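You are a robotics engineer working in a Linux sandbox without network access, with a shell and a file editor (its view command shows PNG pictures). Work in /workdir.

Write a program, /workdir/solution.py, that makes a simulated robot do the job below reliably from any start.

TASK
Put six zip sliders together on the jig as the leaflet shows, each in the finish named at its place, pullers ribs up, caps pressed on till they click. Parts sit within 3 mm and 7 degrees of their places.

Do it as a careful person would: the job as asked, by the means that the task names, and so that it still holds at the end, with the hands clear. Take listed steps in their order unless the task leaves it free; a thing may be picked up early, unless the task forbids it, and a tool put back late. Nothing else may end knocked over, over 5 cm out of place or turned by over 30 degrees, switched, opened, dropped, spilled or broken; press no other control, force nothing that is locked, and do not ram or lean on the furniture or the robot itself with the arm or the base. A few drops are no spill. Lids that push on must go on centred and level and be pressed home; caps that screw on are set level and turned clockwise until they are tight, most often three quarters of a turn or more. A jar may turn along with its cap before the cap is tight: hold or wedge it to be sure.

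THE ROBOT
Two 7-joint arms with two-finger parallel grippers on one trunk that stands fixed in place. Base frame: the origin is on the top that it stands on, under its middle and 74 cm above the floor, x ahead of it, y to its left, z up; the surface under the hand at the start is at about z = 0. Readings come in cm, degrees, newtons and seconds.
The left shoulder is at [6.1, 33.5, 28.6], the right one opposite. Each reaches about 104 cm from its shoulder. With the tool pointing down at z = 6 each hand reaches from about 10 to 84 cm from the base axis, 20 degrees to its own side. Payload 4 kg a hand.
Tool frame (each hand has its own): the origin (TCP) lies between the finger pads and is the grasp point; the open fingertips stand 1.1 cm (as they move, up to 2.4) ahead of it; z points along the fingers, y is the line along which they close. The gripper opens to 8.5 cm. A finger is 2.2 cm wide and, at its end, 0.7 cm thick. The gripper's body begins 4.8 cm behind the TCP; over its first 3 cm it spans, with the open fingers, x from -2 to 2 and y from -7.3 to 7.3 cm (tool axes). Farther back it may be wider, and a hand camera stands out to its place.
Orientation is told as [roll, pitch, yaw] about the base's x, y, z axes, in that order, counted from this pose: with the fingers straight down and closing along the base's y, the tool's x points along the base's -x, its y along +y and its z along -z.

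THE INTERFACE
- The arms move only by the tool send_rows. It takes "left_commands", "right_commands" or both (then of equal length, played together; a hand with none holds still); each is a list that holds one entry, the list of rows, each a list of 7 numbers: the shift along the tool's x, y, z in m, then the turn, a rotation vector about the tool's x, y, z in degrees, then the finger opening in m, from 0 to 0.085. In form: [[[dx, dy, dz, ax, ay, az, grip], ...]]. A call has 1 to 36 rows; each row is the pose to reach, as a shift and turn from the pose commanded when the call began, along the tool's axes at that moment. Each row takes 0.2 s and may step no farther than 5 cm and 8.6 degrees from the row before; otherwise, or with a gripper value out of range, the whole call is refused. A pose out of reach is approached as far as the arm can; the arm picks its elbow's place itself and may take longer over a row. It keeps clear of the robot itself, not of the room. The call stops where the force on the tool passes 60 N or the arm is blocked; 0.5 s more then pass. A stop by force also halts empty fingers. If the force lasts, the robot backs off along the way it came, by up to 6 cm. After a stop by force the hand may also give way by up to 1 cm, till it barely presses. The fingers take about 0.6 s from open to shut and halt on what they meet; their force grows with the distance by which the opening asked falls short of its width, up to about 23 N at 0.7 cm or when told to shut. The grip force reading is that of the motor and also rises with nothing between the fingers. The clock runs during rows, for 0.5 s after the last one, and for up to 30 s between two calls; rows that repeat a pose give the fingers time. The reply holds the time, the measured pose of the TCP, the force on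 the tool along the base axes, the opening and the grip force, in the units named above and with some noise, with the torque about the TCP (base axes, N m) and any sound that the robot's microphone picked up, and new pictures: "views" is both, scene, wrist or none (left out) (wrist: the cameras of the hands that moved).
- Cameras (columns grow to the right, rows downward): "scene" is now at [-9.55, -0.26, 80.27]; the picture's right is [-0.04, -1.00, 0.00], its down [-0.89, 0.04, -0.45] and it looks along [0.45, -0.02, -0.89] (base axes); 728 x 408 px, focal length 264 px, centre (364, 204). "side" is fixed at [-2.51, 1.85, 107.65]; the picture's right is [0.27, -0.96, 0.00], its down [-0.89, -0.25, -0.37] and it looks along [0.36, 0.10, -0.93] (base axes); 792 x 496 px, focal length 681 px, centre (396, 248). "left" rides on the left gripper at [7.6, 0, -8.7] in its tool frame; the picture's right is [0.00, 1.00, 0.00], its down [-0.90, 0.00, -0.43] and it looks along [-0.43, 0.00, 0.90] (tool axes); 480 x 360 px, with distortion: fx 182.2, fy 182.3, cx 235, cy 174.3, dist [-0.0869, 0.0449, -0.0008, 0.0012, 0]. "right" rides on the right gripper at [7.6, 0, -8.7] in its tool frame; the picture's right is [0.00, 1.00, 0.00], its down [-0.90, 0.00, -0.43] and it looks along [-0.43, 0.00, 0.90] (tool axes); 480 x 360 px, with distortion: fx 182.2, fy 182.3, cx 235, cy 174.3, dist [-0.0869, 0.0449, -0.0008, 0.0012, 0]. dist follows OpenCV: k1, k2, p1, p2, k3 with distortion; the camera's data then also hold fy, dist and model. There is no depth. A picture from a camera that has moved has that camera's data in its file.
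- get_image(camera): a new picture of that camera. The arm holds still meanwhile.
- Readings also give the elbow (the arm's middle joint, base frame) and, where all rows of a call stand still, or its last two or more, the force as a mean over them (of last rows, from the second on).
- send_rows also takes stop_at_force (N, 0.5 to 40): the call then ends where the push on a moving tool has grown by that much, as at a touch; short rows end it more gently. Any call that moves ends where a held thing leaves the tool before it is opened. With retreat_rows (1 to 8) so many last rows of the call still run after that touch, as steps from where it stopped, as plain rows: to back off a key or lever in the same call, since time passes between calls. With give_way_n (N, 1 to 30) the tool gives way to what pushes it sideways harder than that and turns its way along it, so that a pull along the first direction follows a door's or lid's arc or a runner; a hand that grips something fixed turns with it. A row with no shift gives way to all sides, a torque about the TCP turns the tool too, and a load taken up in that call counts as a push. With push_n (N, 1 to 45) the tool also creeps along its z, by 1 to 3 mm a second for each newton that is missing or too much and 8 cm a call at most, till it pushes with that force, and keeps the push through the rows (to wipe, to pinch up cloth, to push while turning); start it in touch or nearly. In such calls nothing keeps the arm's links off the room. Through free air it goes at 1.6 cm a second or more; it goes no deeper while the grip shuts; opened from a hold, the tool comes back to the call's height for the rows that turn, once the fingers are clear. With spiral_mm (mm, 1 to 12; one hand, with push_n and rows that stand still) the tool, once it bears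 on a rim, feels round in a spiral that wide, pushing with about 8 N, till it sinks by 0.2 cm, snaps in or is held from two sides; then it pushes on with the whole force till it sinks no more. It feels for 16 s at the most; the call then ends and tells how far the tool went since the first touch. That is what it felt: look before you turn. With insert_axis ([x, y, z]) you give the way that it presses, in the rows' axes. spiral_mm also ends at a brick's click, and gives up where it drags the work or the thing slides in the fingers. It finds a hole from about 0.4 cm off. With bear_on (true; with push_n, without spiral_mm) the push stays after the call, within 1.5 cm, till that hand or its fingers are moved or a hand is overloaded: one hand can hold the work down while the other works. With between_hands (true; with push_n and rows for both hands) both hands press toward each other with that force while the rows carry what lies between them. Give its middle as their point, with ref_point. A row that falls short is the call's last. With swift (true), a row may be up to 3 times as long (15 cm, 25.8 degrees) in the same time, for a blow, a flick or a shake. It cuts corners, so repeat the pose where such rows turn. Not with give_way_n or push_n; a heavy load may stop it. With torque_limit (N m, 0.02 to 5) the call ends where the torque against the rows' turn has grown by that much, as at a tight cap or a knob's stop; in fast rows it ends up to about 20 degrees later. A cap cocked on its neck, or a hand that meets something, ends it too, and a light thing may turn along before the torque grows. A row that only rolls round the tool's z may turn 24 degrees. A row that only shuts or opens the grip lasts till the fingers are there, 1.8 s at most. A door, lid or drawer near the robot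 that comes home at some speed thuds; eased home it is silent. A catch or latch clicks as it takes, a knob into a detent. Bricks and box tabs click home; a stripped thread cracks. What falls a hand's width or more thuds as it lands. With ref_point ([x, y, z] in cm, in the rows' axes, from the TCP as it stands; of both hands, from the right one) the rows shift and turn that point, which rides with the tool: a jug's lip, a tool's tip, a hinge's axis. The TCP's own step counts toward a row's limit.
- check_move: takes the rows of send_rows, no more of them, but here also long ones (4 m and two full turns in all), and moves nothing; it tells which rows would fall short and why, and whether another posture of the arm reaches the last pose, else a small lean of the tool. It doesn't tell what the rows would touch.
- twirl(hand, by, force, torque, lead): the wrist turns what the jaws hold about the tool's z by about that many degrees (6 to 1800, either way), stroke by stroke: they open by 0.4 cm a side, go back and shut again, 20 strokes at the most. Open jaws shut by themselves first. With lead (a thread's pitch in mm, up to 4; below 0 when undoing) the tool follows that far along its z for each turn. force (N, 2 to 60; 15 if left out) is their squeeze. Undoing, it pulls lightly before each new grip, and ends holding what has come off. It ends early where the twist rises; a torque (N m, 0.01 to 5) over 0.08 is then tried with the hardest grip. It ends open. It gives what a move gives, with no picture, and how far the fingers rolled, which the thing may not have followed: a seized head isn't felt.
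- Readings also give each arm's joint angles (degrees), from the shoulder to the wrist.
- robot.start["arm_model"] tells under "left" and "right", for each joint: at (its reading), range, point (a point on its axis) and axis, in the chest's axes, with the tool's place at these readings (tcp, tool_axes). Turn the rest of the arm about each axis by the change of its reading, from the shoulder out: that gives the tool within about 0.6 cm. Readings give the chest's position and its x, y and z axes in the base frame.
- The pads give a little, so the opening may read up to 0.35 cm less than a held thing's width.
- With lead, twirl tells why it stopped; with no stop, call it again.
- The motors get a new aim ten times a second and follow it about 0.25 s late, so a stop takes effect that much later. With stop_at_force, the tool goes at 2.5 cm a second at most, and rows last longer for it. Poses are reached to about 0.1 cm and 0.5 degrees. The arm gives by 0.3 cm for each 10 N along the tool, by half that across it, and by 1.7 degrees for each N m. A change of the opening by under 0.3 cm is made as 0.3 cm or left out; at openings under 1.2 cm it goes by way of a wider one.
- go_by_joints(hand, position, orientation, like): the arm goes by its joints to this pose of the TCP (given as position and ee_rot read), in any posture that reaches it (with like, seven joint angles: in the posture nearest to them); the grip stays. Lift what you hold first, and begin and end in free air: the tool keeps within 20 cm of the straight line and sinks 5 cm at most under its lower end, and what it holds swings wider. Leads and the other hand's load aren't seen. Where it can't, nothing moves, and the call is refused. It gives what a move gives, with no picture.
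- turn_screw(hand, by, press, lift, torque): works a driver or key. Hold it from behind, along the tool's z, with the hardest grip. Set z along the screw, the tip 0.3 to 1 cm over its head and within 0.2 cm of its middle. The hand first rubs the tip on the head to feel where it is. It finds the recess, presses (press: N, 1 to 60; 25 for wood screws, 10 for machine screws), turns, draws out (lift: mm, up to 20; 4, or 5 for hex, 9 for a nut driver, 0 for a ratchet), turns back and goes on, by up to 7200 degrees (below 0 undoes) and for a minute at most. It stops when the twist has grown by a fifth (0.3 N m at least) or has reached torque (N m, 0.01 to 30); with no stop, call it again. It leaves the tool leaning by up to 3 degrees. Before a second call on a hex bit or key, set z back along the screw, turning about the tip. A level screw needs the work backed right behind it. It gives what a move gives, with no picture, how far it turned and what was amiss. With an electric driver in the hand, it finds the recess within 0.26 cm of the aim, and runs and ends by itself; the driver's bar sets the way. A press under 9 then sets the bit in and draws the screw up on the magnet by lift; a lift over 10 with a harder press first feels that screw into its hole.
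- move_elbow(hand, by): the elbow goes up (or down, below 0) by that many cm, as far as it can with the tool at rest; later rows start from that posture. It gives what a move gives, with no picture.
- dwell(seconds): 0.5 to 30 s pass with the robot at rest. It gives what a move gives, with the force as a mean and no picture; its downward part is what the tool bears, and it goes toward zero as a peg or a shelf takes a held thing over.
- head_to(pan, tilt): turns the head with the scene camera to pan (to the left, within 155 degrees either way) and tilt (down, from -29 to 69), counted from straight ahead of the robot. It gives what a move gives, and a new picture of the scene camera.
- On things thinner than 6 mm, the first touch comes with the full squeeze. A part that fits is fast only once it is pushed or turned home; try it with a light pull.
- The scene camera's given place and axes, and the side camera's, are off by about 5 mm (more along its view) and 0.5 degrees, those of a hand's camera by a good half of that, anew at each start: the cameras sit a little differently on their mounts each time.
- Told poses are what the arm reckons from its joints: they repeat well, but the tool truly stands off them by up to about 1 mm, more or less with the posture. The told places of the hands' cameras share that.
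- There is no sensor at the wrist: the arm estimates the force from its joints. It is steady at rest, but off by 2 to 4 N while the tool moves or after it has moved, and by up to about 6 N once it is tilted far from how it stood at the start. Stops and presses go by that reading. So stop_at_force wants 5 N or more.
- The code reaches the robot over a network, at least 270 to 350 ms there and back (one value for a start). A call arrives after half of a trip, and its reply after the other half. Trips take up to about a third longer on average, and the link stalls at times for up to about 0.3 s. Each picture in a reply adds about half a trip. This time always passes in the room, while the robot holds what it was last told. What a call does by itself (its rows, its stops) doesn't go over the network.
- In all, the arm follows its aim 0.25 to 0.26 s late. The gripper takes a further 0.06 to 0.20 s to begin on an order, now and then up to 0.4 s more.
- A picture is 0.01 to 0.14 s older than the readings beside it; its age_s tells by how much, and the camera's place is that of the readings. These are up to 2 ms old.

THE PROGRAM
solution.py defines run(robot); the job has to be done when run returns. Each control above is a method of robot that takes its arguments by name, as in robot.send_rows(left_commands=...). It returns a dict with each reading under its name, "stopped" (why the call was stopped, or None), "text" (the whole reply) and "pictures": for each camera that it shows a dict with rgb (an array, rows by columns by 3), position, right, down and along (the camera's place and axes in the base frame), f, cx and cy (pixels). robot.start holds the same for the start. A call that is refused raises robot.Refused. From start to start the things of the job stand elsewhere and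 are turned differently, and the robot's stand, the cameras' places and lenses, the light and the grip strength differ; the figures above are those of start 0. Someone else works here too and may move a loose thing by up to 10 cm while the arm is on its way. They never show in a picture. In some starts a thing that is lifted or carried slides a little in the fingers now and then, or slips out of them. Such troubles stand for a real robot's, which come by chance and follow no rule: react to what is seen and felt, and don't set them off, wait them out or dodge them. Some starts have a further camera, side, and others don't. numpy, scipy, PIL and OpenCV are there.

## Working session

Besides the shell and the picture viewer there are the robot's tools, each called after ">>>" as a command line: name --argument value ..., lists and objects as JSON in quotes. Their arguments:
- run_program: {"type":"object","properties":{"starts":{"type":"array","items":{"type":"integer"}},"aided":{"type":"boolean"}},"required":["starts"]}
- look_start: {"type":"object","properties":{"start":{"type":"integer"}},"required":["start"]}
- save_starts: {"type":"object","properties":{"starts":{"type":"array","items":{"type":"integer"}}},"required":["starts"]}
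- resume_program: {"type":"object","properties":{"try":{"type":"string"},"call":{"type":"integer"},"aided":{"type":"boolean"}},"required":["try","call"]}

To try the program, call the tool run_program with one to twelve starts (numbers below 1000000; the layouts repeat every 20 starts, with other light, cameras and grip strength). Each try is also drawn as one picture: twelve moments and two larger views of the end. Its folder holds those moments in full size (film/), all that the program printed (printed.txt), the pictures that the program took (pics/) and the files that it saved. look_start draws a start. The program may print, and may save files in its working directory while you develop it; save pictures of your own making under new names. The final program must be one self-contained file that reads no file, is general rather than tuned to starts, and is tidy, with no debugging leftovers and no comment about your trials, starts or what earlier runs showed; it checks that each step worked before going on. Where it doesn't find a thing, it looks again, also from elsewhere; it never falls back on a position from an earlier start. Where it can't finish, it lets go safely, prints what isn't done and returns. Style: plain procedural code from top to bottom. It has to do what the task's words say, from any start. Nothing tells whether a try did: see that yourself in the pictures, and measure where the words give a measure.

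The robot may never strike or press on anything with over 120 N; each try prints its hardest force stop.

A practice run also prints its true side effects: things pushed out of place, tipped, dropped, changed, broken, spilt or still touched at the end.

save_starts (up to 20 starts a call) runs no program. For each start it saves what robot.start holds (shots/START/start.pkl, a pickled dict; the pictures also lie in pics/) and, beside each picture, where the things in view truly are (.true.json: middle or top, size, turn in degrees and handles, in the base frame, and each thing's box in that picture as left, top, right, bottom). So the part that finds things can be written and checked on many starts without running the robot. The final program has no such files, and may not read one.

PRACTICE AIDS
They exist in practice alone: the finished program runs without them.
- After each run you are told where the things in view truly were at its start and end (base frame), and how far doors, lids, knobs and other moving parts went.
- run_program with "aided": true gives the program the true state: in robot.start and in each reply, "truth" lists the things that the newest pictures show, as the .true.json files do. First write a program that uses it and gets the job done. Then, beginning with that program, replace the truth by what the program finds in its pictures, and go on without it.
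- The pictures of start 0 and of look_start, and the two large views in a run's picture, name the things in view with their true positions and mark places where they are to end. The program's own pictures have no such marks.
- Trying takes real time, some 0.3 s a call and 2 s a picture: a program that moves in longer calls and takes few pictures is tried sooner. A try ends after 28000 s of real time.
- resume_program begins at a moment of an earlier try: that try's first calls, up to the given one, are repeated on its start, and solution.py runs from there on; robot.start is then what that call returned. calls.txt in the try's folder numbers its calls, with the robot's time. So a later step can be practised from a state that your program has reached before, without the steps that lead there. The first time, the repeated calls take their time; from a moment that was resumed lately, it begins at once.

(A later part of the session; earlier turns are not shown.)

```bash
cd /workdir; cat src/d_parts.py src/e_move.py
```

```text
# ---------------------------------------------------------------- finding the loose parts

PAD = 100
SEARCH_RADIUS = {"body": 2.1, "puller": 3.2, "cap": 1.6}
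SURE_SCORE = {"body": 3.6, "puller": 4.2, "cap": 1.8}
STEADY_LIES = {"body": [turn(x=by) @ turn(z=nose) for by, nose in ((0, 0), (90, -6.8), (-90, 6.8), (151, 0), (180, 0), (209, 0))],
               "puller": [np.eye(3)], "cap": [turn(x=by) for by in (0, 90, -90, 180)]}
COMPASS = np.array([turn(z=way)[:2, 0] for way in range(0, 360, 45)])
LEANS = [turn(*(by * way)) for by in (17, 33) for way in COMPASS]
LEANING_LIES = {"body": LEANS, "cap": LEANS + [turn(x=by) for by in (-120, -60, 60, 120)],
                "puller": [turn(y=by) for by in (-20, -10, 10, 20)] + [turn(x=by) for by in (-30, 30)]}


def cells_of(job, points):
    """The cells of the height maps, a millimetre each, under these points."""
    cells = ((undo(job.board, points)[..., :2] + (30, 70)) * 10).astype(int)
    return np.clip(cells[..., 0], 0, 699), np.clip(cells[..., 1], 0, 1399)


def middle_of(part):
    return apply(part.pose, SHAPES[part.kind].middle)


def heap(job, ground, blocks):
    """A height map with these blocks added."""
    height = ground.copy()
    for block in sorted(blocks, key=lambda block: block[:, 2].max()):
        cv2.fillConvexPoly(height, cv2.convexHull(np.column_stack(cells_of(job, block)[::-1]).astype(np.int32)), block[:, 2].max())
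    return np.maximum(height, ground)


def height_map(job, parts):
    """The ground with the holders and these parts on it."""
    return heap(job, job.ground, [apply(job.jig, block) for block in JIG.blocks[1:]]
                + [apply(part.pose, block) for part in parts for block in SHAPES[part.kind].blocks])


def note_supports(job):
    """Notes the ground (the table, the board, the rack and the plate) and all that a loose part can rest on."""
    slabs = [(job.board, BOARD, BOARD_TOP), (job.jig, PLATE, PLATE_TOP)] + [(job.board, rail, RAIL_TOP) for rail in RAILS]
    job.ground = heap(job, np.zeros((700, 1400)), [apply(pose, box_corners(np.add(sides[:2], (0.05, -0.05)), np.add(sides[2:], (0.05, -0.05)), [top - PLATE_TOP]))
                                                   for pose, sides, top in slabs])
    job.rest = cv2.erode(height_map(job, [part for part in job.parts if part.seated]), np.ones((3, 3)))


def note_jig(job, pose):
    """Notes that the jig has slid to a new pose, with all that is on its holders."""
    change, job.jig = pose @ np.linalg.inv(job.jig), pose
    print("JIG MOVED", np.round(undo(job.board, pose[:3, 3]), 2), round(heading(pose[:, 0]), 1))  #dev
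    for place in job.places:
        place.holder, place.hand = change @ place.holder, None
        for part in place.parts.values():
            part.pose = change @ part.pose
    note_supports(job)


def cover(job, place, but=None):
    """A test of which lines of sight near a place run into the ground, the jig or another known part."""
    others = [(SHAPES[part.kind], part.pose) for part in job.parts if part is not but and apart(middle_of(part), place) < 6]

    def hides(rays):
        hidden = rays[..., 2] < job.ground[cells_of(job, rays)] - 0.2
        for shape, pose in others + [(JIG, job.jig)]:
            hidden[:, 2:] |= inside(shape, undo(pose, rays[:, 2:]))
        return hidden.any(1)
    return hides


def corner_strength(view, points, seen):
    """How strong the picture's edges are in their weakest direction, around these points of a level grid."""
    colour = np.log(cv2.GaussianBlur(sample(view.rgb, project(view, points)), (0, 0), 0.6) + np.float32(20))
    du, dv = gradients(colour - 0.5 * colour.mean(2, keepdims=True))
    damping = seen[..., None] / np.sqrt(np.sqrt((du ** 2 + dv ** 2).sum(2, keepdims=True)) + 0.03)
    uu, vv, uv = (cv2.GaussianBlur((a * b * damping ** 2).sum(2), (0, 0), 3.0) for a, b in ((du, du), (dv, dv), (du, dv)))
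    return (uu + vv) / 2 - np.hypot((uu - vv) / 2, uv)


def find_spots(job, views):
    """Places where a loose part may lie, each with its strength, the strongest first."""
    points = apply(job.board, grid(np.arange(-24, 26, 0.2), np.arange(-52, 52, 0.2), 1.3 - PLATE_TOP))
    on_jig = [box_corners((-2.5, 3.8), (y - 1.3, y + 1.3), (0, 1.6)) for y in HOLDER_YS] + [box_corners((PLATE[0], -7.4), PLATE[2:], [0])]
    on_jig += [box_corners((PLATE[1] - 0.3, PLATE[1]), (side * 16.7, side * PLATE[3]), (-1, 0)) for side in (-1, 1)]
    leaflet = [box_corners((18.6, 45), (-23, 23), (-PLATE_TOP, -PLATE_TOP + 0.1)),
               np.vstack([box_corners([18.6], (-22, 22), [-PLATE_TOP]), box_corners([32], (-22, 22), (-PLATE_TOP, 23))])]
    known = [apply(job.jig, block) for block in on_jig] + [apply(job.leaflet, block) for block in leaflet]
    total, weight = np.zeros((2, *points.shape[:2]))
    for view in views:
        mask, sight = view.free.copy(), view.pose[:3, 3] - points
        for block in known:
            if (undo(view.pose, block)[:, 2] > 0.5).any():
                paint(view, mask, block, 0)
        seen = cv2.erode(sample(mask, project(view, points)), np.ones((5, 5))) > 0.9
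        share = (sight[..., 2] / np.linalg.norm(sight, axis=-1)) ** 4
        total = total + share * corner_strength(view, points, seen)
        weight = weight + share * cv2.GaussianBlur(seen.astype(float), (0, 0), 3.0)
    strength = total / np.maximum(weight, 0.3)
    strength = cv2.GaussianBlur(strength - ndimage.percentile_filter(strength, 30, (71, 1)), (0, 0), 3.5)
    peaks = (strength == ndimage.maximum_filter(strength, 7)) & (strength > 0.003) & (points[..., 0] > 9)
    for shoulder in job.shoulder.values():
        peaks &= apart(np.moveaxis(points, -1, 0), shoulder) > 6.5
    return sorted(zip(strength[peaks], points[peaks]), key=lambda spot: -spot[0])


def edge_maps(view):
    """For twelve directions, how good an edge (0 to 1) lies at or beside each pixel."""
    maps = []
    uu, vv, uv = ((a * b).sum(2) for a, b in ((view.du, view.du), (view.dv, view.dv), (view.du, view.dv)))
    for way in np.radians(np.arange(0, 180, 15)).tolist():
        across = np.maximum((uu + vv) / 2 + (uu - vv) / 2 * math.cos(2 * way) + uv * math.sin(2 * way), 0)
        strength = np.maximum(np.sqrt(across) - 1.2 * np.sqrt(np.maximum(uu + vv - across, 0)), 0)
        maps.append(cv2.GaussianBlur(strength / (strength + 2.6 * float(view.grain)), (0, 0), 0.8))
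    return np.pad(np.where(view.free > 0, maps, 0.25) - 0.25, ((0, 0), (PAD, PAD), (PAD, PAD))).astype(np.float32)


def search(job, kind, place, views, lies, leaning=False):
    """Lays a part on the ground around a place, in each lie and at each yaw; gives the poses that suit best first."""
    shape = SHAPES[kind]
    steps = np.arange(-1, 1.001, 0.16 / SEARCH_RADIUS[kind]) * SEARCH_RADIUS[kind]
    spots = (grid(steps, steps, 0.0) + (place[0], place[1], 0)).reshape(-1, 3)
    rows, columns = cells_of(job, spots)
    for view in views:
        if not hasattr(view, "edges"):
            view.edges = edge_maps(view)
    found = []
    for lie, yaw in product(lies, np.arange(0, 180 if kind == "cap" else 360, 6 if kind == "puller" else 10)):
        axes = turn(z=yaw) @ lie
        arms = (shape.points - shape.middle) @ axes.T
        under = arms[(shape.points[:, 2] < 0.01) | (arms[:, 2] < arms[:, 2].min() + 0.1)][::2]
        reach = np.round(10 * under @ job.board[:3, :3]).astype(int)
        ground = job.rest.take((rows * 1400 + columns)[:, None] + reach[:, 0] * 1400 + reach[:, 1], mode="clip")
        spots[:, 2] = (ground - under[:, 2]).max(1)
        touches = ground - under[:, 2] > spots[:, 2:] - 0.25
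        steady = (touches.astype(np.float32) @ (under[:, :2] @ COMPASS.T > -0.3).astype(np.float32)).all(1)
        if leaning:
            steady &= np.where(touches, ground, 0).max(1) > np.where(touches, ground, 9).min(1) + 0.2
        if not steady.any():
            continue
        centres = spots[steady]
        centre, score = centres[np.argmin(np.linalg.norm(centres[:, :2] - place[:2], axis=1))], 0.0
        for view in views:
            sight = in_sight(shape, frame(centre - axes @ shape.middle, axes), view, nothing, anywhere=True)
            _, height, width = view.edges.shape
            origins = np.round(np.clip(project(view, centres), -20, (width - 2 * PAD + 20, height - 2 * PAD + 20)) + PAD)
            offsets = np.round(project(view, centre + arms[sight.seen]) - project(view, centre))
            ways = np.round(heading(sight.normals.T) / 15) % 12
            index = (origins @ (1, width)).astype(int)[:, None] + (offsets @ (1, width) + ways * width * height).astype(int)
            score = score + view.edges.take(index, mode="clip") @ (sight.weights * np.where(sight.outline, 1.0, 0.6))
        found.append((score.max(), frame(centres[score.argmax()] - axes @ shape.middle, axes)))
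    return [pose for _, pose in sorted(found, key=lambda pair: -pair[0])]


def near_a_step(job, kind, pose):
    shape = SHAPES[kind]
    return np.ptp(job.rest[cells_of(job, apply(pose, shape.middle + 1.3 * (shape.points - shape.middle)))]) > 0.2


def borne(job, kind, pose):
    """Whether the ground touches a part all round its middle."""
    points = apply(pose, SHAPES[kind].points)
    gaps = points[:, 2] - job.rest[cells_of(job, points)]
    arms = points[gaps < 0.22] - apply(pose, SHAPES[kind].middle)
    return (arms[:, :2] @ COMPASS.T > -0.35).any(0).all()


def hollow_shows(pose, views):
    """How plainly (0 to 0.5) the pictures show the hollow or the notch that a cap in this pose turns upward."""
    def shades(view, points):
        return np.log(sample(view.rgb, project(view, apply(pose, points))) + 10.0)

    if pose[2, 2] < -0.57:
        hollow = box_corners((-0.66, -0.58, -0.5, 0.5, 0.58, 0.66), (-0.08, 0, 0.08), [0.1])
        rim = np.vstack([box_corners((-0.85, -0.65, -0.45, 0.45, 0.65, 0.85), (-0.33, 0.33), [0]), box_corners((-0.92, 0.92), (-0.2, 0.2), [0])])
        signs = [np.median(shades(view, rim).mean(1)) - np.median(shades(view, hollow).mean(1)) for view in views]
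    else:
        side = [0.41 * np.sign(pose[2, 1])]
        notch = box_corners((-0.16, 0, 0.16), side, (0.1, 0.19, 0.28))
        wall = np.vstack([box_corners((-0.75, -0.55, 0.55, 0.75), side, (0.15, 0.3, 0.45)), box_corners((-0.3, 0, 0.3), side, [0.6])])
        signs = []
        for view in views:
            colour = np.median(shades(view, wall), axis=0)
            signs.append(np.abs(shades(view, notch) - colour).mean() - np.abs(shades(view, wall) - colour).mean())
    return np.clip(np.mean(signs), 0, 0.5)


def settle(job, kind, pose, views, but=None):
    """Fits a part that lies about so: in the nearest steady lie, or leaning where there is something to lean on."""
    shape = SHAPES[kind]
    middle = apply(pose, shape.middle)
    hides = cover(job, middle, but)
    fits = []
    if near_a_step(job, kind, pose):
        fits.append(fit(shape, pose, views, (0.5, 0.5, 0.3, 8, 8, 8), hides, floor=lambda points: job.rest[cells_of(job, points)]))
        fits[0].flat, pose = False, fits[0].pose
        fits[0].score -= (0.16 if borne(job, kind, pose) else 0.3) * abs(fits[0].score)
        middle = apply(pose, shape.middle)
    lie = min(STEADY_LIES[kind], key=lambda lie: angle_between(lie[2], pose[2, :3]))
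    if not fits or angle_between(lie[2], pose[2, :3]) < 14:
        axes = turn(z=heading((pose[:3, :3] @ lie.T)[:, 0])) @ lie
        pose = frame(middle - axes @ shape.middle, axes)
        points = apply(pose, shape.middle + 0.85 * (shape.points - shape.middle))
        pose[2, 3] += job.rest[cells_of(job, points)].max() - apply(pose, shape.points)[:, 2].min()
        fits.append(fit(shape, pose, views, (0.5, 0.5, 0.02, 0.001, 0.001, 8), hides))
        fits[-1].flat = lie is STEADY_LIES[kind][0]
    found = max(fits, key=lambda found: found.score)
    tilt = angle_between(found.pose[:3, 2], (0, 0, 1))
    if tilt > 55:
        found.score *= 0.72 + 1.25 * hollow_shows(found.pose, views) if kind == "cap" else 0.96 if tilt < 125 else 0.85
    found.kind, found.score = kind, found.score / len(views)
    return found


def colour_of(found, views):
    """How yellow a part looks, and how bright beside the rest of the picture."""
    shape = SHAPES[found.kind]
    cells = shape.low + (np.argwhere(shape.filled[::3, ::3, ::3]) * 3 + 0.5) * CELL
    points = apply(found.pose, shape.middle + 0.75 * (cells - shape.middle))
    looks = []
    for view in views:
        pixels = project(view, points)
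        pixels = pixels[sample(view.free, pixels) > 0.9]
        if len(pixels) > 10:
            colours = np.log(sample(view.rgb, pixels) + 4.0)
            looks.append((np.median(colours[:, 0] - colours[:, 2]),
                          np.percentile(colours.mean(1), 30) - np.log(np.median(view.grey[view.free > 0]) + 4.0)))
    return np.mean(looks, axis=0) if looks else (0, 0)


def rated(job, found, views):
    """Notes a fit's finish, and how sure it is that a part is there: from 1 on there is little doubt."""
    yellow, bright = colour_of(found, views)
    found.colour = yellow, bright  #dev
    found.finish = "gold" if yellow > 0.62 else "silver" if bright > -0.42 else "black"
    off_colour = np.clip(min(abs(yellow) - 0.18, 0.9 - yellow), 0, 0.5)
    edges = min(found.score / SURE_SCORE[found.kind] / (0.85 if found.finish == "black" else 1), (np.mean(found.shares) - 0.22) / 0.17)
    ends = undo(job.jig, apply(found.pose, SHAPES[found.kind].middle + [(-1, 0, 0), (1, 0, 0)]))
    on_lettering = found.kind == "cap" and found.finish != "gold" and (np.abs(ends[:, :2] - (LABEL_X, 0)) < (0.55, 17)).all()
    found.trust = edges * (1 - 1.5 * off_colour) * (0.55 if on_lettering else 1)
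    return found


def overlaps(job, found, but):
    shape = SHAPES[found.kind]
    core = apply(found.pose, shape.middle + 0.7 * (shape.points - shape.middle))
    for part in job.parts:
        if part is not but and apart(middle_of(part), core[0]) < 7:
            other = SHAPES[part.kind]
            if (np.abs(undo(part.pose, core) - other.middle) < 0.42 * other.size).all(1).mean() > 0.25:
                return True
    return False


def seat_of(place, kind):
    """Where a part belongs: by the holder for a body, by the body for the others."""
    if kind == "body":
        return place.holder @ frame(SEAT[kind])
    body = place.parts["body"].pose
    x, y, _ = undo(place.holder, apply(body, np.subtract(SEAT["cap"], SEAT["body"])))
    if kind == "cap":
        return frame(apply(place.holder, (x, y, SEAT["cap"][2])), body[:3, :3])
    return place.holder @ frame((x, y, 0), turn(z=heading((4.9, -y)))) @ frame(np.subtract(SEAT[kind], (SEAT["cap"][0], 0, 0)))


def fit_at_seat(job, place, kind, views, but):
    """The best fit for a part at or near its seat."""
    seat = seat_of(place, kind)
    hides = cover(job, seat[:3, 3], but)
    if kind == "body":
        starts, slack = [(x, 0, 0) for x in (0, -0.4, -0.8, -1.3, -1.8, -2.3)], (0.3, 0.2, 0.001, 0.001, 0.001, 3)
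    else:
        starts, slack = [(0, 0, 0), (0, 0, 0.5), (0.35, 0, 0.4), (-0.35, 0, 0.4), (0, 0.4, 0.3), (0, -0.4, 0.3)], (0.3, 0.3, 0.2, 2, 3, 5)
    found = max((fit(SHAPES[kind], seat @ frame(start), views, slack, hides) for start in starts), key=lambda found: found.score)
    found.pose[2, 3] = max(found.pose[2, 3], seat[2, 3])
    found.kind, found.score, found.flat = kind, found.score / len(views), angle_between(found.pose[:3, 2], (0, 0, 1)) < 8
    log_seat(job, place, found)  #dev
    return rated(job, found, views)


def identify(job, spot, views, kinds, but=None):
    """The part that best explains what the views show around a spot; None if none does."""
    def fits_for(kind, lies, count, leaning=False):
        poses = search(job, kind, spot, views, lies, leaning)[:count]
        return [rated(job, settle(job, kind, pose, views, but), views) for pose in poses]

    def best_of(fits):
        fits = [found for found in fits if found.trust > 0.6 and not overlaps(job, found, but)]
        return max(fits, key=lambda found: (found.trust >= 1, found.score), default=None)

    if len(views) < 2:
        return None
    fits = [found for kind in kinds for found in fits_for(kind, STEADY_LIES[kind][:1], 4)]
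    fits += [fit_at_seat(job, place, kind, views, but) for place in job.places for kind in kinds
             if len(place.parts) == KINDS.index(kind) and apart(seat_of(place, kind)[:3, 3], spot) < 2.5]
    best = best_of(fits)
    if best and best.flat and np.mean(best.shares) > 0.58:
        kinds = [best.kind] if best.kind == "cap" or (best.kind == "body" and near_a_step(job, "body", best.pose)) else []
    for kind in kinds:
        fits += [found for lie in STEADY_LIES[kind][1:] for found in fits_for(kind, [lie], 2)]
        fits += fits_for(kind, LEANING_LIES[kind], 8, True)
    return best_of(fits)


# ---------------------------------------------------------------- moving the arms

CLEAR_HEIGHT = 5.2
PLAIN_POSTURE = [-19, 17, 0, 105, 0, 58, 0]
HAND_BALLS = np.array([(0, 0, z, 4.6) for z in (-9.5, -14, -19, -25, -31)] + [(7.6, 0, -9.5, 2.8), (6, 0, -13.5, 2.8)]
                      + [(x, side * y, z, radius) for side in (-1, 1)
                         for x, y, z, radius in ((0, 1.5, 0, 1.6), (0, 4.2, -2, 1.6), (0, 5.2, -5.5, 2.1), (4, 2, -17.5, 4))])


def hand_at(position, yaw, pitch=0.0):
    """A tool pose: fingers down, turned by yaw, with the camera's side raised by pitch."""
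    return frame(position, turn(z=yaw) @ turn(y=pitch) @ DOWN)


def tool_pose(job, hand):
    axes = Rotation.from_euler("xyz", job.now[hand + "_ee_rot"], degrees=True).as_matrix() @ DOWN
    return frame(job.now[hand + "_position"], axes)


def yaw_and_lean(pose):
    axis = np.cross([0, 0, -1], pose[:3, 2])
    lean = unit(axis) * angle_between(pose[:3, 2], (0, 0, -1))
    return heading((turn(*-lean) @ pose[:3, :3] @ DOWN)[:, 0]), lean


def wrist_rolls(job, hand, poses):
    """How far the wrist is rolled from the middle of its range at each pose."""
    x, z = poses[:, :3, 0], poses[:, :3, 2]
    out = poses[:, :3, 3] - 31 * z - job.shoulder[hand]
    return wrap(heading((x + z * x[:, 2:] / (1 - z[:, 2:])).T) - heading(out.T))


def room(job, hand, poses):
    """Least clearance at each pose: from the robot's columns, the leaflet, the ends of the arm's reach,
    and the postures with the upper arm upright, in which the shoulder's joints wind up."""
    centres, radii = apply_all(poses, HAND_BALLS[:, :3]), HAND_BALLS[:, 3]
    wrist = (poses[:, :3, 3] - 31 * poses[:, :3, 2] - job.shoulder[hand]).T
    reach, outward = np.linalg.norm(wrist, axis=0), np.sign(job.shoulder[hand][1]) * poses[:, 1, 3]
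    upright = np.hypot(np.hypot(*wrist[:2]) - 6.5, wrist[2] - 41.6) - 31.4
    gaps = [reach - 25.0, 71.5 - reach, upright, 30 + outward, 57 - outward]
    for (x, y, _), radius in [(shoulder, 5.5) for shoulder in job.shoulder.values()] + [((0, 0, 0), 8.0)]:
        gaps.append((np.hypot(centres[..., 0] - x, centres[..., 1] - y) - radii - radius).min(1))
    if job.leaflet is not None:
        x, y, z = np.moveaxis(undo(job.leaflet, centres), -1, 0)
        gaps.append((np.maximum.reduce([0.858 * (19.1 - x) + 0.513 * (z + 1.2), np.abs(y) - 22, z - 26]) - radii).min(1))
        gaps.append((26 - x).min(1))
    return np.min(gaps, axis=0)


def strain(job, hand, poses):
    """How awkward each pose is for an arm: about 0 if easy, over 100 if it can't be done."""
    rolls, gaps = np.abs(wrist_rolls(job, hand, poses)), room(job, hand, poses)
    leans = np.degrees(np.arccos(np.clip(-poses[:, 2, 2], -1, 1)))
    return (leans / 12 + (rolls / 100) ** 3 + np.maximum(2.5 - gaps, 0)
            + 100 * (gaps < 0.5) + 100 * (rolls > 140))


def path(job, hand, goals, step=4.5):
    """Poses, one for each row, through the goals; the hand turns the way that its wrist has room for."""
    at, joints = job.aim[hand], job.now[hand + "_joint angles"]
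    felt = job.roll_sign[hand] * (joints[4] + joints[6])
    roll = felt + wrap(wrist_rolls(job, hand, at[None])[0] - felt)
    poses = []
    for goal in goals:
        (yaw, lean), (goal_yaw, goal_lean) = yaw_and_lean(at), yaw_and_lean(goal)
        by, goal_roll = wrap(goal_yaw - yaw), wrist_rolls(job, hand, goal[None])[0]
        if abs(by) > 30:
            by = goal_roll - roll + wrap(by - goal_roll + roll)
        roll += by + wrap(goal_roll - roll - by)
        shift = goal[:3, 3] - at[:3, 3]
        count = math.ceil(max(np.linalg.norm(shift) / step, (abs(by) + np.linalg.norm(goal_lean - lean)) / 7.5) - 1e-3)
        for share in np.linspace(0, 1, max(count, 1) + 1)[1:]:
            axes = turn(*(lean + share * (goal_lean - lean))) @ turn(z=yaw + share * by) @ DOWN
            poses.append(frame(at[:3, 3] + share * shift, axes))
        at = goal
    return poses


def move(job, hand, goals=(), opening=None, hold=0, step=4.5, touching=False, **options):
    """Takes a hand through the goals; gives False if it was stopped on the way.

    A hand that ends up touching nothing is then taken to be where it reads, which corrects its next move.
    """
    if opening is not None:
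        job.opening[hand] = opening
    poses = path(job, hand, goals, step) or [job.aim[hand]]
    poses += poses[-1:] * hold
    while poses:
        now, poses = poses[:22], poses[22:]
        rows = [[*pose[:3, 3] / 100, *Rotation.from_matrix(pose[:3, :3]).as_rotvec(degrees=True), job.opening[hand] / 100]
                for pose in np.linalg.inv(job.aim[hand]) @ np.array(now)]
        extras = {name: value for name, value in options.items() if name != "views" or not poses}
        job.now = job.robot.send_rows(**{hand + "_commands": [np.array(rows).tolist()]}, **extras)
        job.rows = np.array(now, np.float32)  #dev
        log_call(job, hand, now[-1])  #dev
        job.clicks += "snap" in job.now["text"]
        short = np.abs(tool_pose(job, hand) - now[-1])
        stopped = bool(job.now["stopped"]) or ("out of reach" in job.now["text"] and (short[:3, 3].max() > 0.4 or short[:3, :3].max() > 0.05))
        job.aim[hand] = now[-1] if (poses or touching) and not stopped else tool_pose(job, hand)
        if stopped:
            return False
    return True


def raised(job, hand, pose):
    """The pose, lifted if need be till the fingers and what they hold pass over everything on the table."""
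    points = box_corners((-1.1, 1.1), (-2.5, 2.5), [2.4])
    if job.held is not None:
        points = np.vstack([points, apply(np.linalg.inv(job.held.grip), SHAPES[job.held.kind].points)])
    return shifted(pose, z=max(0.0, CLEAR_HEIGHT - apply(pose, points)[:, 2].min()))


def route(job, hand, goal):
    """Goals that lead up, across and down to a pose, round the robot's columns and the leaflet."""
    first, last = raised(job, hand, job.aim[hand]), raised(job, hand, goal)
    side = np.sign(job.shoulder[hand][1])
    stops = [(x, side * y, z) for z in (8, 16) for x, y in ((36, 26), (34, 12), (30, 0), (40, 38), (28, 12))]
    ways = [[]] + [[frame(stop, end[:3, :3])] for stop in stops for end in (last, first)]
    ways += [[frame(stop, first[:3, :3]), frame(stop, last[:3, :3])] for stop in stops]
    need, gaps = min(0.8, *room(job, hand, np.array([first, last]))) - 0.05, []
    for way in ways:
        gaps.append(room(job, hand, np.array([first] + path(job, hand, [first, *way, last]))).min())
        if gaps[-1] > need:
            break
    return [first, *ways[np.argmax(gaps)], last, goal]


def wound_up(job, hand):
    joints = job.now[hand + "_joint angles"]
    return joints[1] < 0 or abs(joints[2]) > 55


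def park(job, hand):
    """Takes a hand out of the other's way, and its arm to a plain posture."""
    side = np.sign(job.shoulder[hand][1])
    place, yaw = (42, side * 45, 22), wrap(180 + side * 20)

    def away():
        return np.linalg.norm(job.aim[hand][:3, 3] - place) > 3

    for _ in range(2):
        if away():
            move(job, hand, route(job, hand, hand_at(place, yaw)))
    if away():
        move(job, hand, [shifted(job.aim[hand], z=8)])
    if away() or wound_up(job, hand):
        print("  by joints", hand, job.now[hand + "_joint angles"])  #dev
        with suppress(job.robot.Refused):
            job.now = job.robot.go_by_joints(hand=hand, position=list(map(float, place)), orientation=[0, 0, float(yaw)], like=PLAIN_POSTURE)
            log_call(job, hand, hand_at(place, yaw))  #dev
            job.aim[hand] = tool_pose(job, hand)


def travel(job, hand, goal, opening=None, **options):
    """Takes a hand to a pose in free air, with the other one out of its way."""
    park(job, HANDS[hand == "left"])
    clear = raised(job, hand, job.aim[hand])
    if clear[2, 3] > job.aim[hand][2, 3] + 1.0 and (opening not in (None, job.opening[hand]) or wound_up(job, hand)):
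        move(job, hand, [clear])
    if wound_up(job, hand):
        print("  elbow", hand, job.now[hand + "_joint angles"])  #dev
        with suppress(job.robot.Refused):
            job.now = job.robot.move_elbow(hand=hand, by=25)
            log_call(job, hand, job.aim[hand])  #dev
        print("  elbow now", job.now[hand + "_joint angles"])  #dev
    if wound_up(job, hand) and job.held is None:
        park(job, hand)
    return move(job, hand, route(job, hand, goal), opening, **options)


def width(job, hand):
    return job.now[hand + "_grip_width"]


def photograph(job, hand, goal=None, opening=None):
    """A view from a pose of the hand, or from where it is."""
    if goal is None or not travel(job, hand, goal, opening, hold=3, views="wrist"):
        move(job, hand, hold=2, views="wrist")
    log_picture(job, hand)  #dev
    return make_view(job.now["pictures"][hand], tool_pose(job, hand), job.mount[hand], width(job, hand))


def lookouts(job, hand, point, height):
    """Three poses from which the camera sees a point from three sides, and how awkward they are."""
    across, sets = unit(np.cross((0, 0, 1), point - job.shoulder[hand])), []
    slants = np.pad(np.vstack([(0, 0), 0.3 * COMPASS, 0.6 * COMPASS]), ((0, 0), (0, 1)))
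    for lean, yaw in product((0, 12, 24, 36), range(0, 360, 20)):
        axes = turn(*(across * lean)) @ turn(z=yaw) @ DOWN
        above = raised(job, hand, frame(point + (0, 0, height) - axes @ CAMERA_AT, axes))
        sets.append(np.tile(above, (len(slants), 3, 1, 1)))
        sets[-1][..., :3, 3] += height * (slants[:, None] + np.array([(0.07, -0.33, 0), (0.07, 0.33, 0), (-0.44, 0, 0)]) @ turn(z=yaw).T)
    poses, lens = np.reshape(sets, (-1, 4, 4)), job.lens[hand]
    around = apply_all(np.linalg.inv(poses), point + box_corners((-1.7, 0, 1.7), (-1.7, 0, 1.7), [0]))
    costs = strain(job, hand, poses) + 30 * (sample(lens.free, project(lens, around)) < 0.9).mean(1)
    costs += 0.004 * np.abs(wrist_rolls(job, hand, poses) - wrist_rolls(job, hand, job.aim[hand][None]))
    costs = costs.reshape(len(sets), -1, 3).mean(2) + 8 * np.linalg.norm(slants, axis=1)
    return poses.reshape(-1, 3, 4, 4)[costs.argmin()], costs.min()


def survey_poses(job, hand):
    side = np.sign(job.shoulder[hand][1])
    stations = ((39, 41, 21, 0), (31, 39, 11, 80), (29, 15, 14, 50), (18, 9, 11, 30), (42, 21, 19, -10))
    return [hand_at((x, side * y, z), 180 + side * yaw) for x, y, z, yaw in stations]


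def survey(job):
    """Views of the whole table."""
    return [photograph(job, hand, pose, 8.5) for hand in HANDS for pose in survey_poses(job, hand)]


def follow_jig(job, views, point):
    """Checks in close views of a point on the jig that it stands where it did, and finds it anew if not."""
    found = fit_jig(job.jig, views)
    print("  jig share", np.round(found.shares, 2)) if np.mean(found.shares) < 0.55 else None  #dev
    pose = found.pose if np.mean(found.shares) > 0.42 else find_jig(survey(job))
    if pose is not None and (apart(apply(pose, undo(job.jig, point)), point) > 0.4 or angle_between(pose[:3, 0], job.jig[:3, 0]) > 2):
        note_jig(job, pose)


def look_at(job, point, hand=None, height=14.5):
    """Three views of a point, by the given hand or else the one that does it best; fewer if there is no room for them."""
    point = np.array([point[0], point[1], job.rest[cells_of(job, np.array(point))] + 0.8])
    x, y, _ = undo(job.jig, point)
    hand = hand or HANDS[int(y < -15.5 * (x > 7))]
    choices = [(*lookouts(job, side, point, above), side, above) for side in HANDS for above in {height, 14.5}]
    poses, _, hand, _ = min(choices, key=lambda choice: choice[1] + 4 * (choice[2] != hand) + 6 * (choice[3] != height))
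    poses = [pose for pose in poses if room(job, hand, pose[None])[0] > 0.2]
    job.look = SimpleNamespace(hand=hand, views=[photograph(job, hand, pose, 8.5) for pose in poses])
    if poses and -8 < x < 5 and abs(y) < 18:
        follow_jig(job, job.look.views, point)
    return job.look.views
```

```bash
cd /workdir; cat src/f_stock.py src/g_plan.py
```

```text
# ---------------------------------------------------------------- keeping track of the parts

def missing(job):
    """The kinds and finishes of which too few parts are known."""
    finishes = [place.finish for place in job.places]
    return {(kind, finish) for kind in KINDS for finish in finishes
            if sum(part.kind == kind and part.finish == finish for part in job.parts) < finishes.count(finish)}


def from_known_parts(job, spot):
    return min([apart(apply(part.pose, SHAPES[part.kind].points).T, spot).min() for part in job.parts], default=9.0)


def add_part(job, found, hand):
    """Notes a part that was found; if it is at all doubtful, only one that is missing and hasn't proved false before."""
    likely = (found.kind, found.finish) in missing(job) and all(apart(middle_of(found), spot) > 0.8 for spot in job.false)
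    if (likely or found.trust > 1.25) and not overlaps(job, found, None):
        job.parts.append(SimpleNamespace(kind=found.kind, finish=found.finish, pose=found.pose, flat=found.flat, trust=found.trust,
                                         hand=hand, seated=False, confirmed=False, regrip=False, failures=0, misses=0))


def examine(job, spots, margin, looks):
    """Looks closely at spots that lie a margin off the known parts, till no part is missing; gives the doubtful finds."""
    def open_question(spot):
        return missing(job) and from_known_parts(job, spot) >= margin and job.now["time"] < TIME_ALLOWED

    doubts = []
    for _ in range(looks):
        spots = list(filter(open_question, spots))
        if not spots:
            break
        views, again = look_at(job, spots[0]), []
        for spot in filter(open_question, [spot for spot in spots if apart(spot, spots[0]) < 4.5]):
            kinds = [kind for kind in KINDS if any(kind == other for other, _ in missing(job))
                     and (kind != "puller" or margin < 0.5 or abs(undo(job.jig, spot)[1]) < 18)]
            found = identify(job, spot, views, kinds)
            if found and found.trust < 1.6 and apart(middle_of(found), spot) > 0.8:
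                found = max(found, identify(job, middle_of(found), views, kinds) or found, key=lambda found: found.score)
            log_found(job, "examine", spot, found)  #dev
            job.examined.append(spot)
            if found and found.trust >= 1:
                add_part(job, found, job.look.hand)
            elif found:
                doubts.append(found)
                again += [middle_of(found)] * (apart(middle_of(found), spots[0]) > 2.5)
        spots = again + [spot for spot in spots if apart(spot, spots[0]) >= 4.5]
    return doubts


def take_stock(job, views, doubts=()):
    """Looks for the missing parts: at the plainest spots in these views, then at faint ones and on the jig, where they
    don't stand out. Each round prefers spots that weren't examined yet, and takes more doubtful finds as its last resort."""
    spots = find_spots(job, views)
    plain = sorted((spot for strength, spot in spots if strength > 0.012), key=lambda spot: -spot[1])
    doubts = [*doubts, *examine(job, plain, 0.9, 30)]
    if job.rounds:
        spots += [(0.006, spot) for spot in apply(job.jig, box_corners((LABEL_X, -2.5, 0.3, 3.1), np.arange(-16.8, 16.9, 2.8), [0]))]
    spots.sort(key=lambda spot: -spot[0] * 0.3 ** sum(apart(spot[1], other) < 1 for other in job.examined))
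    doubts += examine(job, [spot for _, spot in spots], 0.35, 12 if job.rounds else 6)
    for found in sorted(doubts, key=lambda found: -found.trust):
        if found.trust > 0.85 - 0.1 * job.rounds:
            add_part(job, found, None)
    job.rounds += 1


def lose(job, part, spot):
    """Gives up a part's known pose and looks for it: around a spot, then everywhere."""
    job.parts = [other for other in job.parts if other is not part]
    print("lost", part.finish, part.kind, np.round(spot, 1).tolist())  #dev
    if not missing(job):
        return
    spots = [(strength * (1.2 - apart(near, spot) / 13), near) for strength, near in find_spots(job, look_at(job, spot, height=22))]
    doubts = examine(job, [near for strength, near in sorted(spots, key=lambda pair: -pair[0]) if strength > 0.005], 0.45, 3)
    doubts += examine(job, [spot + (x, y, 0) for x, y in [(0, 0), *2.6 * COMPASS]], 0.0, 1)
    if missing(job):
        take_stock(job, survey(job), doubts)


def update(job, part, found):
    part.pose, part.flat, part.trust = found.pose, found.flat, found.trust
    part.finish = found.finish if found.trust >= 1.3 else part.finish
    part.hand, job.fresh = job.look.hand, part


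def look_again(job, part, hand=None, views=None):
    """Measures afresh how a loose part lies; gives False if it isn't there any more."""
    views = views or look_at(job, middle_of(part), hand)
    found = identify(job, middle_of(part), views, [part.kind], part)
    log_found(job, "again", middle_of(part), found)  #dev
    if not found or (found.finish != part.finish and found.trust < 1.3):
        lose(job, part, middle_of(part))
        return False
    update(job, part, found)
    return True


# ---------------------------------------------------------------- choosing grips

FACES = {"body": [(1, 1.72, box_corners(np.linspace(0.4, 1.65, 6), [0], np.linspace(0.05, 1.05, 6))),
                  (0, 3.4, box_corners([0], np.linspace(-0.65, 0.65, 6), np.linspace(0.05, 1.05, 6)))],
         "cap": [(1, 0.88, box_corners(np.linspace(-0.95, 0.95, 8), [0], np.linspace(0.1, 0.7, 5))),
                 (0, 2.06, box_corners([0], np.linspace(-0.36, 0.36, 5), np.linspace(0.1, 0.7, 5)))]}
BODY_BULGE = box_corners((-1.2, -0.8, -0.4, 0.0, 0.2), [0], (0.1, 0.5, 1.0))
TIPPING = {"body": (48, 100), "puller": (40, 40), "cap": (28, 112)}  # let go at less tilt, a part falls upright, or on its side


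def finger_points(opening, held_width):
    """Points on the hand's lower side, as the fingers go from an opening to a width."""
    points = []
    for gap in np.linspace(held_width + 0.35, opening, 3):
        points.append(box_corners(np.linspace(-1.1, 1.1, 8), gap / 2 + np.array([0.02, 0.4, 0.8]), [tip_depth(gap)]))
    tip, half = tip_depth(opening), opening / 2
    points += [box_corners((-1.1, 1.1), (half, half + 0.8), tip - np.array([0.4, 0.8, 1.3, 2.0, 3.0])),
               box_corners((-0.8, 0, 0.8), [half + 1.1], [tip - 0.7]), box_corners((-0.9, 0, 0.9), [half + 1.7], [tip - 2.0]),
               box_corners((-1.6, 0, 1.6), [half + 3.4], [tip - 3.5]), box_corners((-2.1, 2.1), (1, 3, 5, 7.4), [-4.8]),
               box_corners((-4.0, 4.0), (1, 3), (-7.0, -9.5)), box_corners([9.5], [2.0], (-7.5, -10.0))]
    points = np.vstack(points)
    return np.vstack([points, points * (1, -1, 1)])


def obstacles(job, but):
    """Height maps of all but one part: with a tight margin round each thing, and with a wide one."""
    height = height_map(job, [part for part in job.parts if part is not but])
    return [cv2.dilate(height, cv2.getStructuringElement(cv2.MORPH_ELLIPSE, (size, size))) for size in (3, 9)]


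def headroom(job, height, poses, points):
    points = apply_all(poses, points)
    return (points[..., 2] - height[cells_of(job, points)]).min(1)


def on_pad_corner(point, yaw, pitch, held_width):
    """The tool pose that puts the lower corner of the pads at a point."""
    axes = hand_at((0, 0, 0), yaw, pitch)[:3, :3]
    return frame(point - axes @ (math.copysign(1.1, -pitch), 0, tip_depth(held_width)), axes)


def grip_of(grip, held_width, cost, least=None, fits=False, pinch=False):
    """A tool pose in a part's frame, with the width that it spans and the least that the fingers may shut to.

    fits: the part can be fitted in this grip. pinch: the fingertips have to bear on the ground.
    """
    return SimpleNamespace(grip=grip, width=held_width, cost=cost, least=least or held_width - 0.4, fits=fits, pinch=pinch)


def fitting_grips(kind):
    """Grips that leave room to fit a part on the jig."""
    if kind == "body":
        return [grip_of(hand_at((1.5, 0, 2.58), yaw), 1.72, 0.0, fits=True) for yaw in (180, 0)]
    if kind == "cap":
        return [grip_of(hand_at((0, 0, 2.61), yaw), 0.88, 0.0, fits=True) for yaw in (180, 0)]
    return [grip_of(on_pad_corner(np.array([x, 0, -depth]), yaw, pitch, 1.7), 1.7, cost + 0.85 - x, fits=True)
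            for yaw, pitch in ((180, -15), (0, 15)) for x in (0.85, 0.3) for depth, cost in ((0.35, 0.0), (0.2, 2.0), (0.0, 4.0))]


def pinching_grips():
    """Grips on the thin sides or ends of a puller that lies on the ground."""
    grips = [grip_of(hand_at((x, 0, 0.12 + tip_depth(1.7)), yaw), 1.7, 12 + abs(x), fits=x == 0, pinch=True)
             for yaw in (180, 0) for x in (0, -0.6, 0.6, -1.2, 1.2, -1.9, 1.9)]
    for yaw in (90, -90):
        grips += [grip_of(hand_at((0, y, 0.12 + tip_depth(6.0)), yaw), 6.0, 13 + abs(y), pinch=True) for y in (-0.6, -0.3, 0, 0.3, 0.6)]
        grips += [grip_of(on_pad_corner(np.array([0, 0.45 * np.sign(yaw * pitch), 0.12]), yaw, pitch, 6.0), 6.0, 17, pinch=True) for pitch in (-14, 14)]
    return grips


def carrying_grips(part):
    """Grips across the flat faces of a body or a cap, at any pitch."""
    grips = []
    for (axis, held_width, face), sign in product(FACES[part.kind], (1, -1)):
        closing, up = sign * np.eye(3)[axis], part.pose[2, :3]
        if abs(closing @ up) > 0.7:
            continue
        down = unit(closing * (closing @ up) - up)
        for pitch in range(-40, 41, 10):
            ahead = turn(*(closing * pitch)) @ down
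            axes = np.column_stack([np.cross(closing, ahead), closing, ahead])
            for shift, depth in product(np.arange(-1.2, 1.3, 0.3), np.arange(-0.1, 0.8, 0.15)):
                grip = frame(face.mean(0) + axes @ (shift, 0, depth - tip_depth(held_width)), axes)
                covered = [(np.abs(x) < 1.05) & (z < tip_depth(held_width) - 0.05)
                           for x, _, z in (undo(grip, face).T, undo(grip, BODY_BULGE).T)]
                share = covered[0].mean()
                if share > 0.25 and not (part.kind == "body" and axis == 1 and covered[1].any()):
                    grips.append(grip_of(grip, held_width, 7 * (1 - share) + 30 * max(0.45 - share, 0) + 0.4 * abs(shift) + 0.5 * (axis == 0)))
    return grips


def loose_grips(part):
    """Grips from any side on whatever of a part stands out; it turns in the fingers as they shut."""
    shape, grips = SHAPES[part.kind], []
    for yaw, (pitch, roll) in product(range(0, 360, 15), ((0, 0), (20, 0), (-20, 0), (35, 0), (-35, 0), (-42, 0), (0, 17), (0, -17))):
        axes = part.pose[:3, :3].T @ hand_at((0, 0, 0), yaw, pitch)[:3, :3] @ turn(x=roll)
        x, y, z = ((shape.points - shape.middle) @ axes).T
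        askew = min(angle_between(np.abs(axes[:, 1]), axis) for axis in np.eye(3))
        for shift, depth in product(np.linspace(-0.7, 0.7, 5) * x.max(), (0.25, 0.45, 0.7, 1.1)):
            beside = np.abs(x - shift) < 1.1
            tip = z[beside].min() + depth
            between = beside & (z < tip)
            span = math.ceil(np.ptp(y[between]) / 0.25) * 0.25
            if between.mean() > 0.15 and 0.8 < span < 3.9:
                middle = (shift, (y[between].min() + y[between].max()) / 2, tip - tip_depth(span))
                grips.append(grip_of(frame(shape.middle + axes @ middle, axes), span, 6 + askew / 8 + abs(shift) + 2 / depth, 0.7))
    return grips


def ways_to_take(job, part, grips, maps):
    """Those of the grips that the fingers have room for, each with a pose, an opening and a cost."""
    ways = []
    for held_width in {grip.width for grip in grips}:
        group = [grip for grip in grips if grip.width == held_width]
        aligned = part.pose @ np.array([grip.grip for grip in group])
        openings = held_width + np.array([1.6, 1.1, 0.65])
        for skew in (0,) if part.flat or group[0].least == 0.7 else (0, 12, -12, 24, -24):
            poses = aligned @ frame((0, 0, 2.0), turn(x=skew)) @ frame((0, 0, -2.0))
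            failures = sum((np.abs(poses - failed) < (0.3, 0.3, 0.3, 1.2)).all((1, 2)) for failed in job.failed_grips)
            costs = []
            for opening, cost in zip(openings, (0.0, 0.7, 2.5)):
                points = finger_points(opening, held_width)
                tight, wide = (np.minimum(headroom(job, height, poses, points), headroom(job, height, poses, points - (0, 0, 1.0)))
                               for height in maps)
                costs.append(cost + 100 * (tight < 0.08) + 3.0 * (wide < 0.05) + 6 * failures + abs(skew) / 5)
            for grip, pose, options in zip(group, poses, np.transpose(costs)):
                if options.min() < 100:
                    ways.append(SimpleNamespace(**{**vars(grip), "pose": pose, "opening": openings[options.argmin()], "cost": grip.cost + options.min()}))
    return ways


def in_lane(place, part):
    """Whether a body stands before its holder, or on it, so that it can be slid home."""
    x, y, z = undo(place.holder, part.pose[:3, 3])
    return part.flat and -7.2 < x < -1 and abs(y) < 0.8 and abs(z) < 0.3 and angle_between(part.pose[:3, 0], place.holder[:3, 0]) < 20


def way_to_set_down(job, hand, part, way, place, maps):
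    """The best pose in which to let go of a part for a new grip, and its cost."""
    shape = SHAPES[part.kind]
    if part.kind == "puller":
        spots = np.vstack([apply(job.board, [(RACK_X, y, 0) for y in np.arange(-13, 13.1, 2.6)]),
                           apply(job.jig, [(-5.8, y, 0) for y in (-12, -6, 0, 6, 12)])])
    else:
        spots = apply(job.jig, [(LANE_X, y, 0) for y in np.arange(-14, 14.1, 2.8)])
    spot_costs = np.minimum(apart(spots.T, place.holder[:3, 3]) - 5.5, 20) / 6
    if part.kind == "body":
        spot_costs += 4 * (spot_costs > 0.05)
    if part.kind == "puller":
        spot_costs = 5.0 * (np.arange(len(spots)) > 10)
    for other in job.parts:
        if other is not part and not other.seated:
            spot_costs += 100 * (apart(spots.T, middle_of(other)) < 4.2)
    upright = np.degrees(np.arctan2(way.grip[2, 0], -way.grip[2, 2]))
    pitches = {float(np.clip(upright + np.clip(-upright, -by, by), -30, 65)) for by in (0, 12, 24, 36)} | {np.clip(upright, -30, 55)}
    turns = np.array([hand_at((0, 0, 0), heading(job.jig[:, 0]) + yaw, pitch) for pitch in pitches for yaw in range(0, 360, 30)])
    poses = np.tile(turns, (len(spots), 1, 1))
    body = undo(way.grip, shape.points[::4])
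    poses[:, :3, 3] = np.repeat(spots, len(turns), axis=0) - apply_all(poses, undo(way.grip, shape.middle)[None])[:, 0]
    gaps = headroom(job, job.ground, poses, body)
    lifts = np.maximum(0.04 - gaps, 0.08 - headroom(job, maps[1], poses, finger_points(way.width + 1.0, way.width)))
    if part.kind == "puller":
        lifts = np.where(lifts + gaps < 0.5, 0.04 - gaps, lifts)
    poses[:, 2, 3] += lifts
    lying = poses @ np.linalg.inv(way.grip)
    tilts = np.degrees(np.arccos(np.clip(lying[:, 2, 2], -1, 1)))
    yaws = wrap(heading(lying[:, :3, 0].T) - heading(job.jig[:, 0]))
    yaws = np.abs(wrap(2 * yaws) / 2 if part.kind == "cap" else yaws)
    to_turn = (tilts[:, None] > TIPPING[part.kind]).sum(1)
    off_ends = shape.middle + [(side * (shape.size[0] / 2 + gap), y, z) for side in (-1, 1) for gap in (0.5, 1.3) for y, z in COMPASS]
    cramped = (maps[1][cells_of(job, apply_all(lying, off_ends))] > PLATE_TOP + 0.1).any(1)
    costs = np.repeat(spot_costs, len(turns)) + strain(job, hand, poses) + 6 * (lifts + gaps) + tilts / 10 + 100 * (headroom(job, maps[0], poses, body) < -0.1)
    costs += np.where(to_turn, 22 * to_turn + 20 * np.abs(lying[:, 2, 0]) + 12 * cramped, yaws / 45 + 3 * (yaws > 10))
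    return poses[costs.argmin()], costs.min()


def best_way(job, part, place, ways, maps):
    """The cheapest of these ways to take a part, with the hand for it and any stop at which to set the part down."""
    best = None
    for hand in HANDS if ways else ():
        poses = np.array([way.pose for way in ways])
        costs = np.maximum(strain(job, hand, poses), strain(job, hand, poses @ frame((0, 0, -3.5))))
        costs += [way.cost + 1.0 * (hand != part.hand) for way in ways]
        for index in np.argsort(costs + [6 * (not way.fits) for way in ways])[:150]:
            way, cost = ways[index], costs[index]
            if cost > (100 if best is None else best.cost - 6 * (not way.fits)):
                continue
            stop, onward = None, 100
            if way.fits:
                onward = strain(job, hand, (seat_of(place, part.kind) @ way.grip)[None])[0]
            if onward >= 100:
                stop, onward = way_to_set_down(job, hand, part, way, place, maps)
                onward += 6
            if cost + onward < (100 if best is None else best.cost):
                best = SimpleNamespace(**{**vars(way), "hand": hand, "stop": stop, "cost": cost + onward})
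    return best


def plan_grip(job, part, place, may_fit=True):
    """The best way to take a part: to fit it at its place at once, or else to set it down for a better grip."""
    maps = obstacles(job, part)
    ways = ways_to_take(job, part, fitting_grips(part.kind) + (pinching_grips() if part.kind == "puller" else carrying_grips(part)), maps)
    if part.kind == "body":
        on_tongue = undo(place.holder, part.pose[:3, 3])[0] > -4.1
        may_fit &= in_lane(place, part) and (on_tongue or not part.regrip)
    else:
        may_fit &= (part.flat or part.kind == "puller") and not part.regrip
    for way in ways:
        way.fits &= may_fit
    plan = best_way(job, part, place, ways, maps)
    if plan is None or plan.cost > 35 + 30 * (part.pose[2, 2] < -0.5) or part.misses > 1:
        plan = best_way(job, part, place, ways + ways_to_take(job, part, loose_grips(part), maps), maps)
    return plan
```

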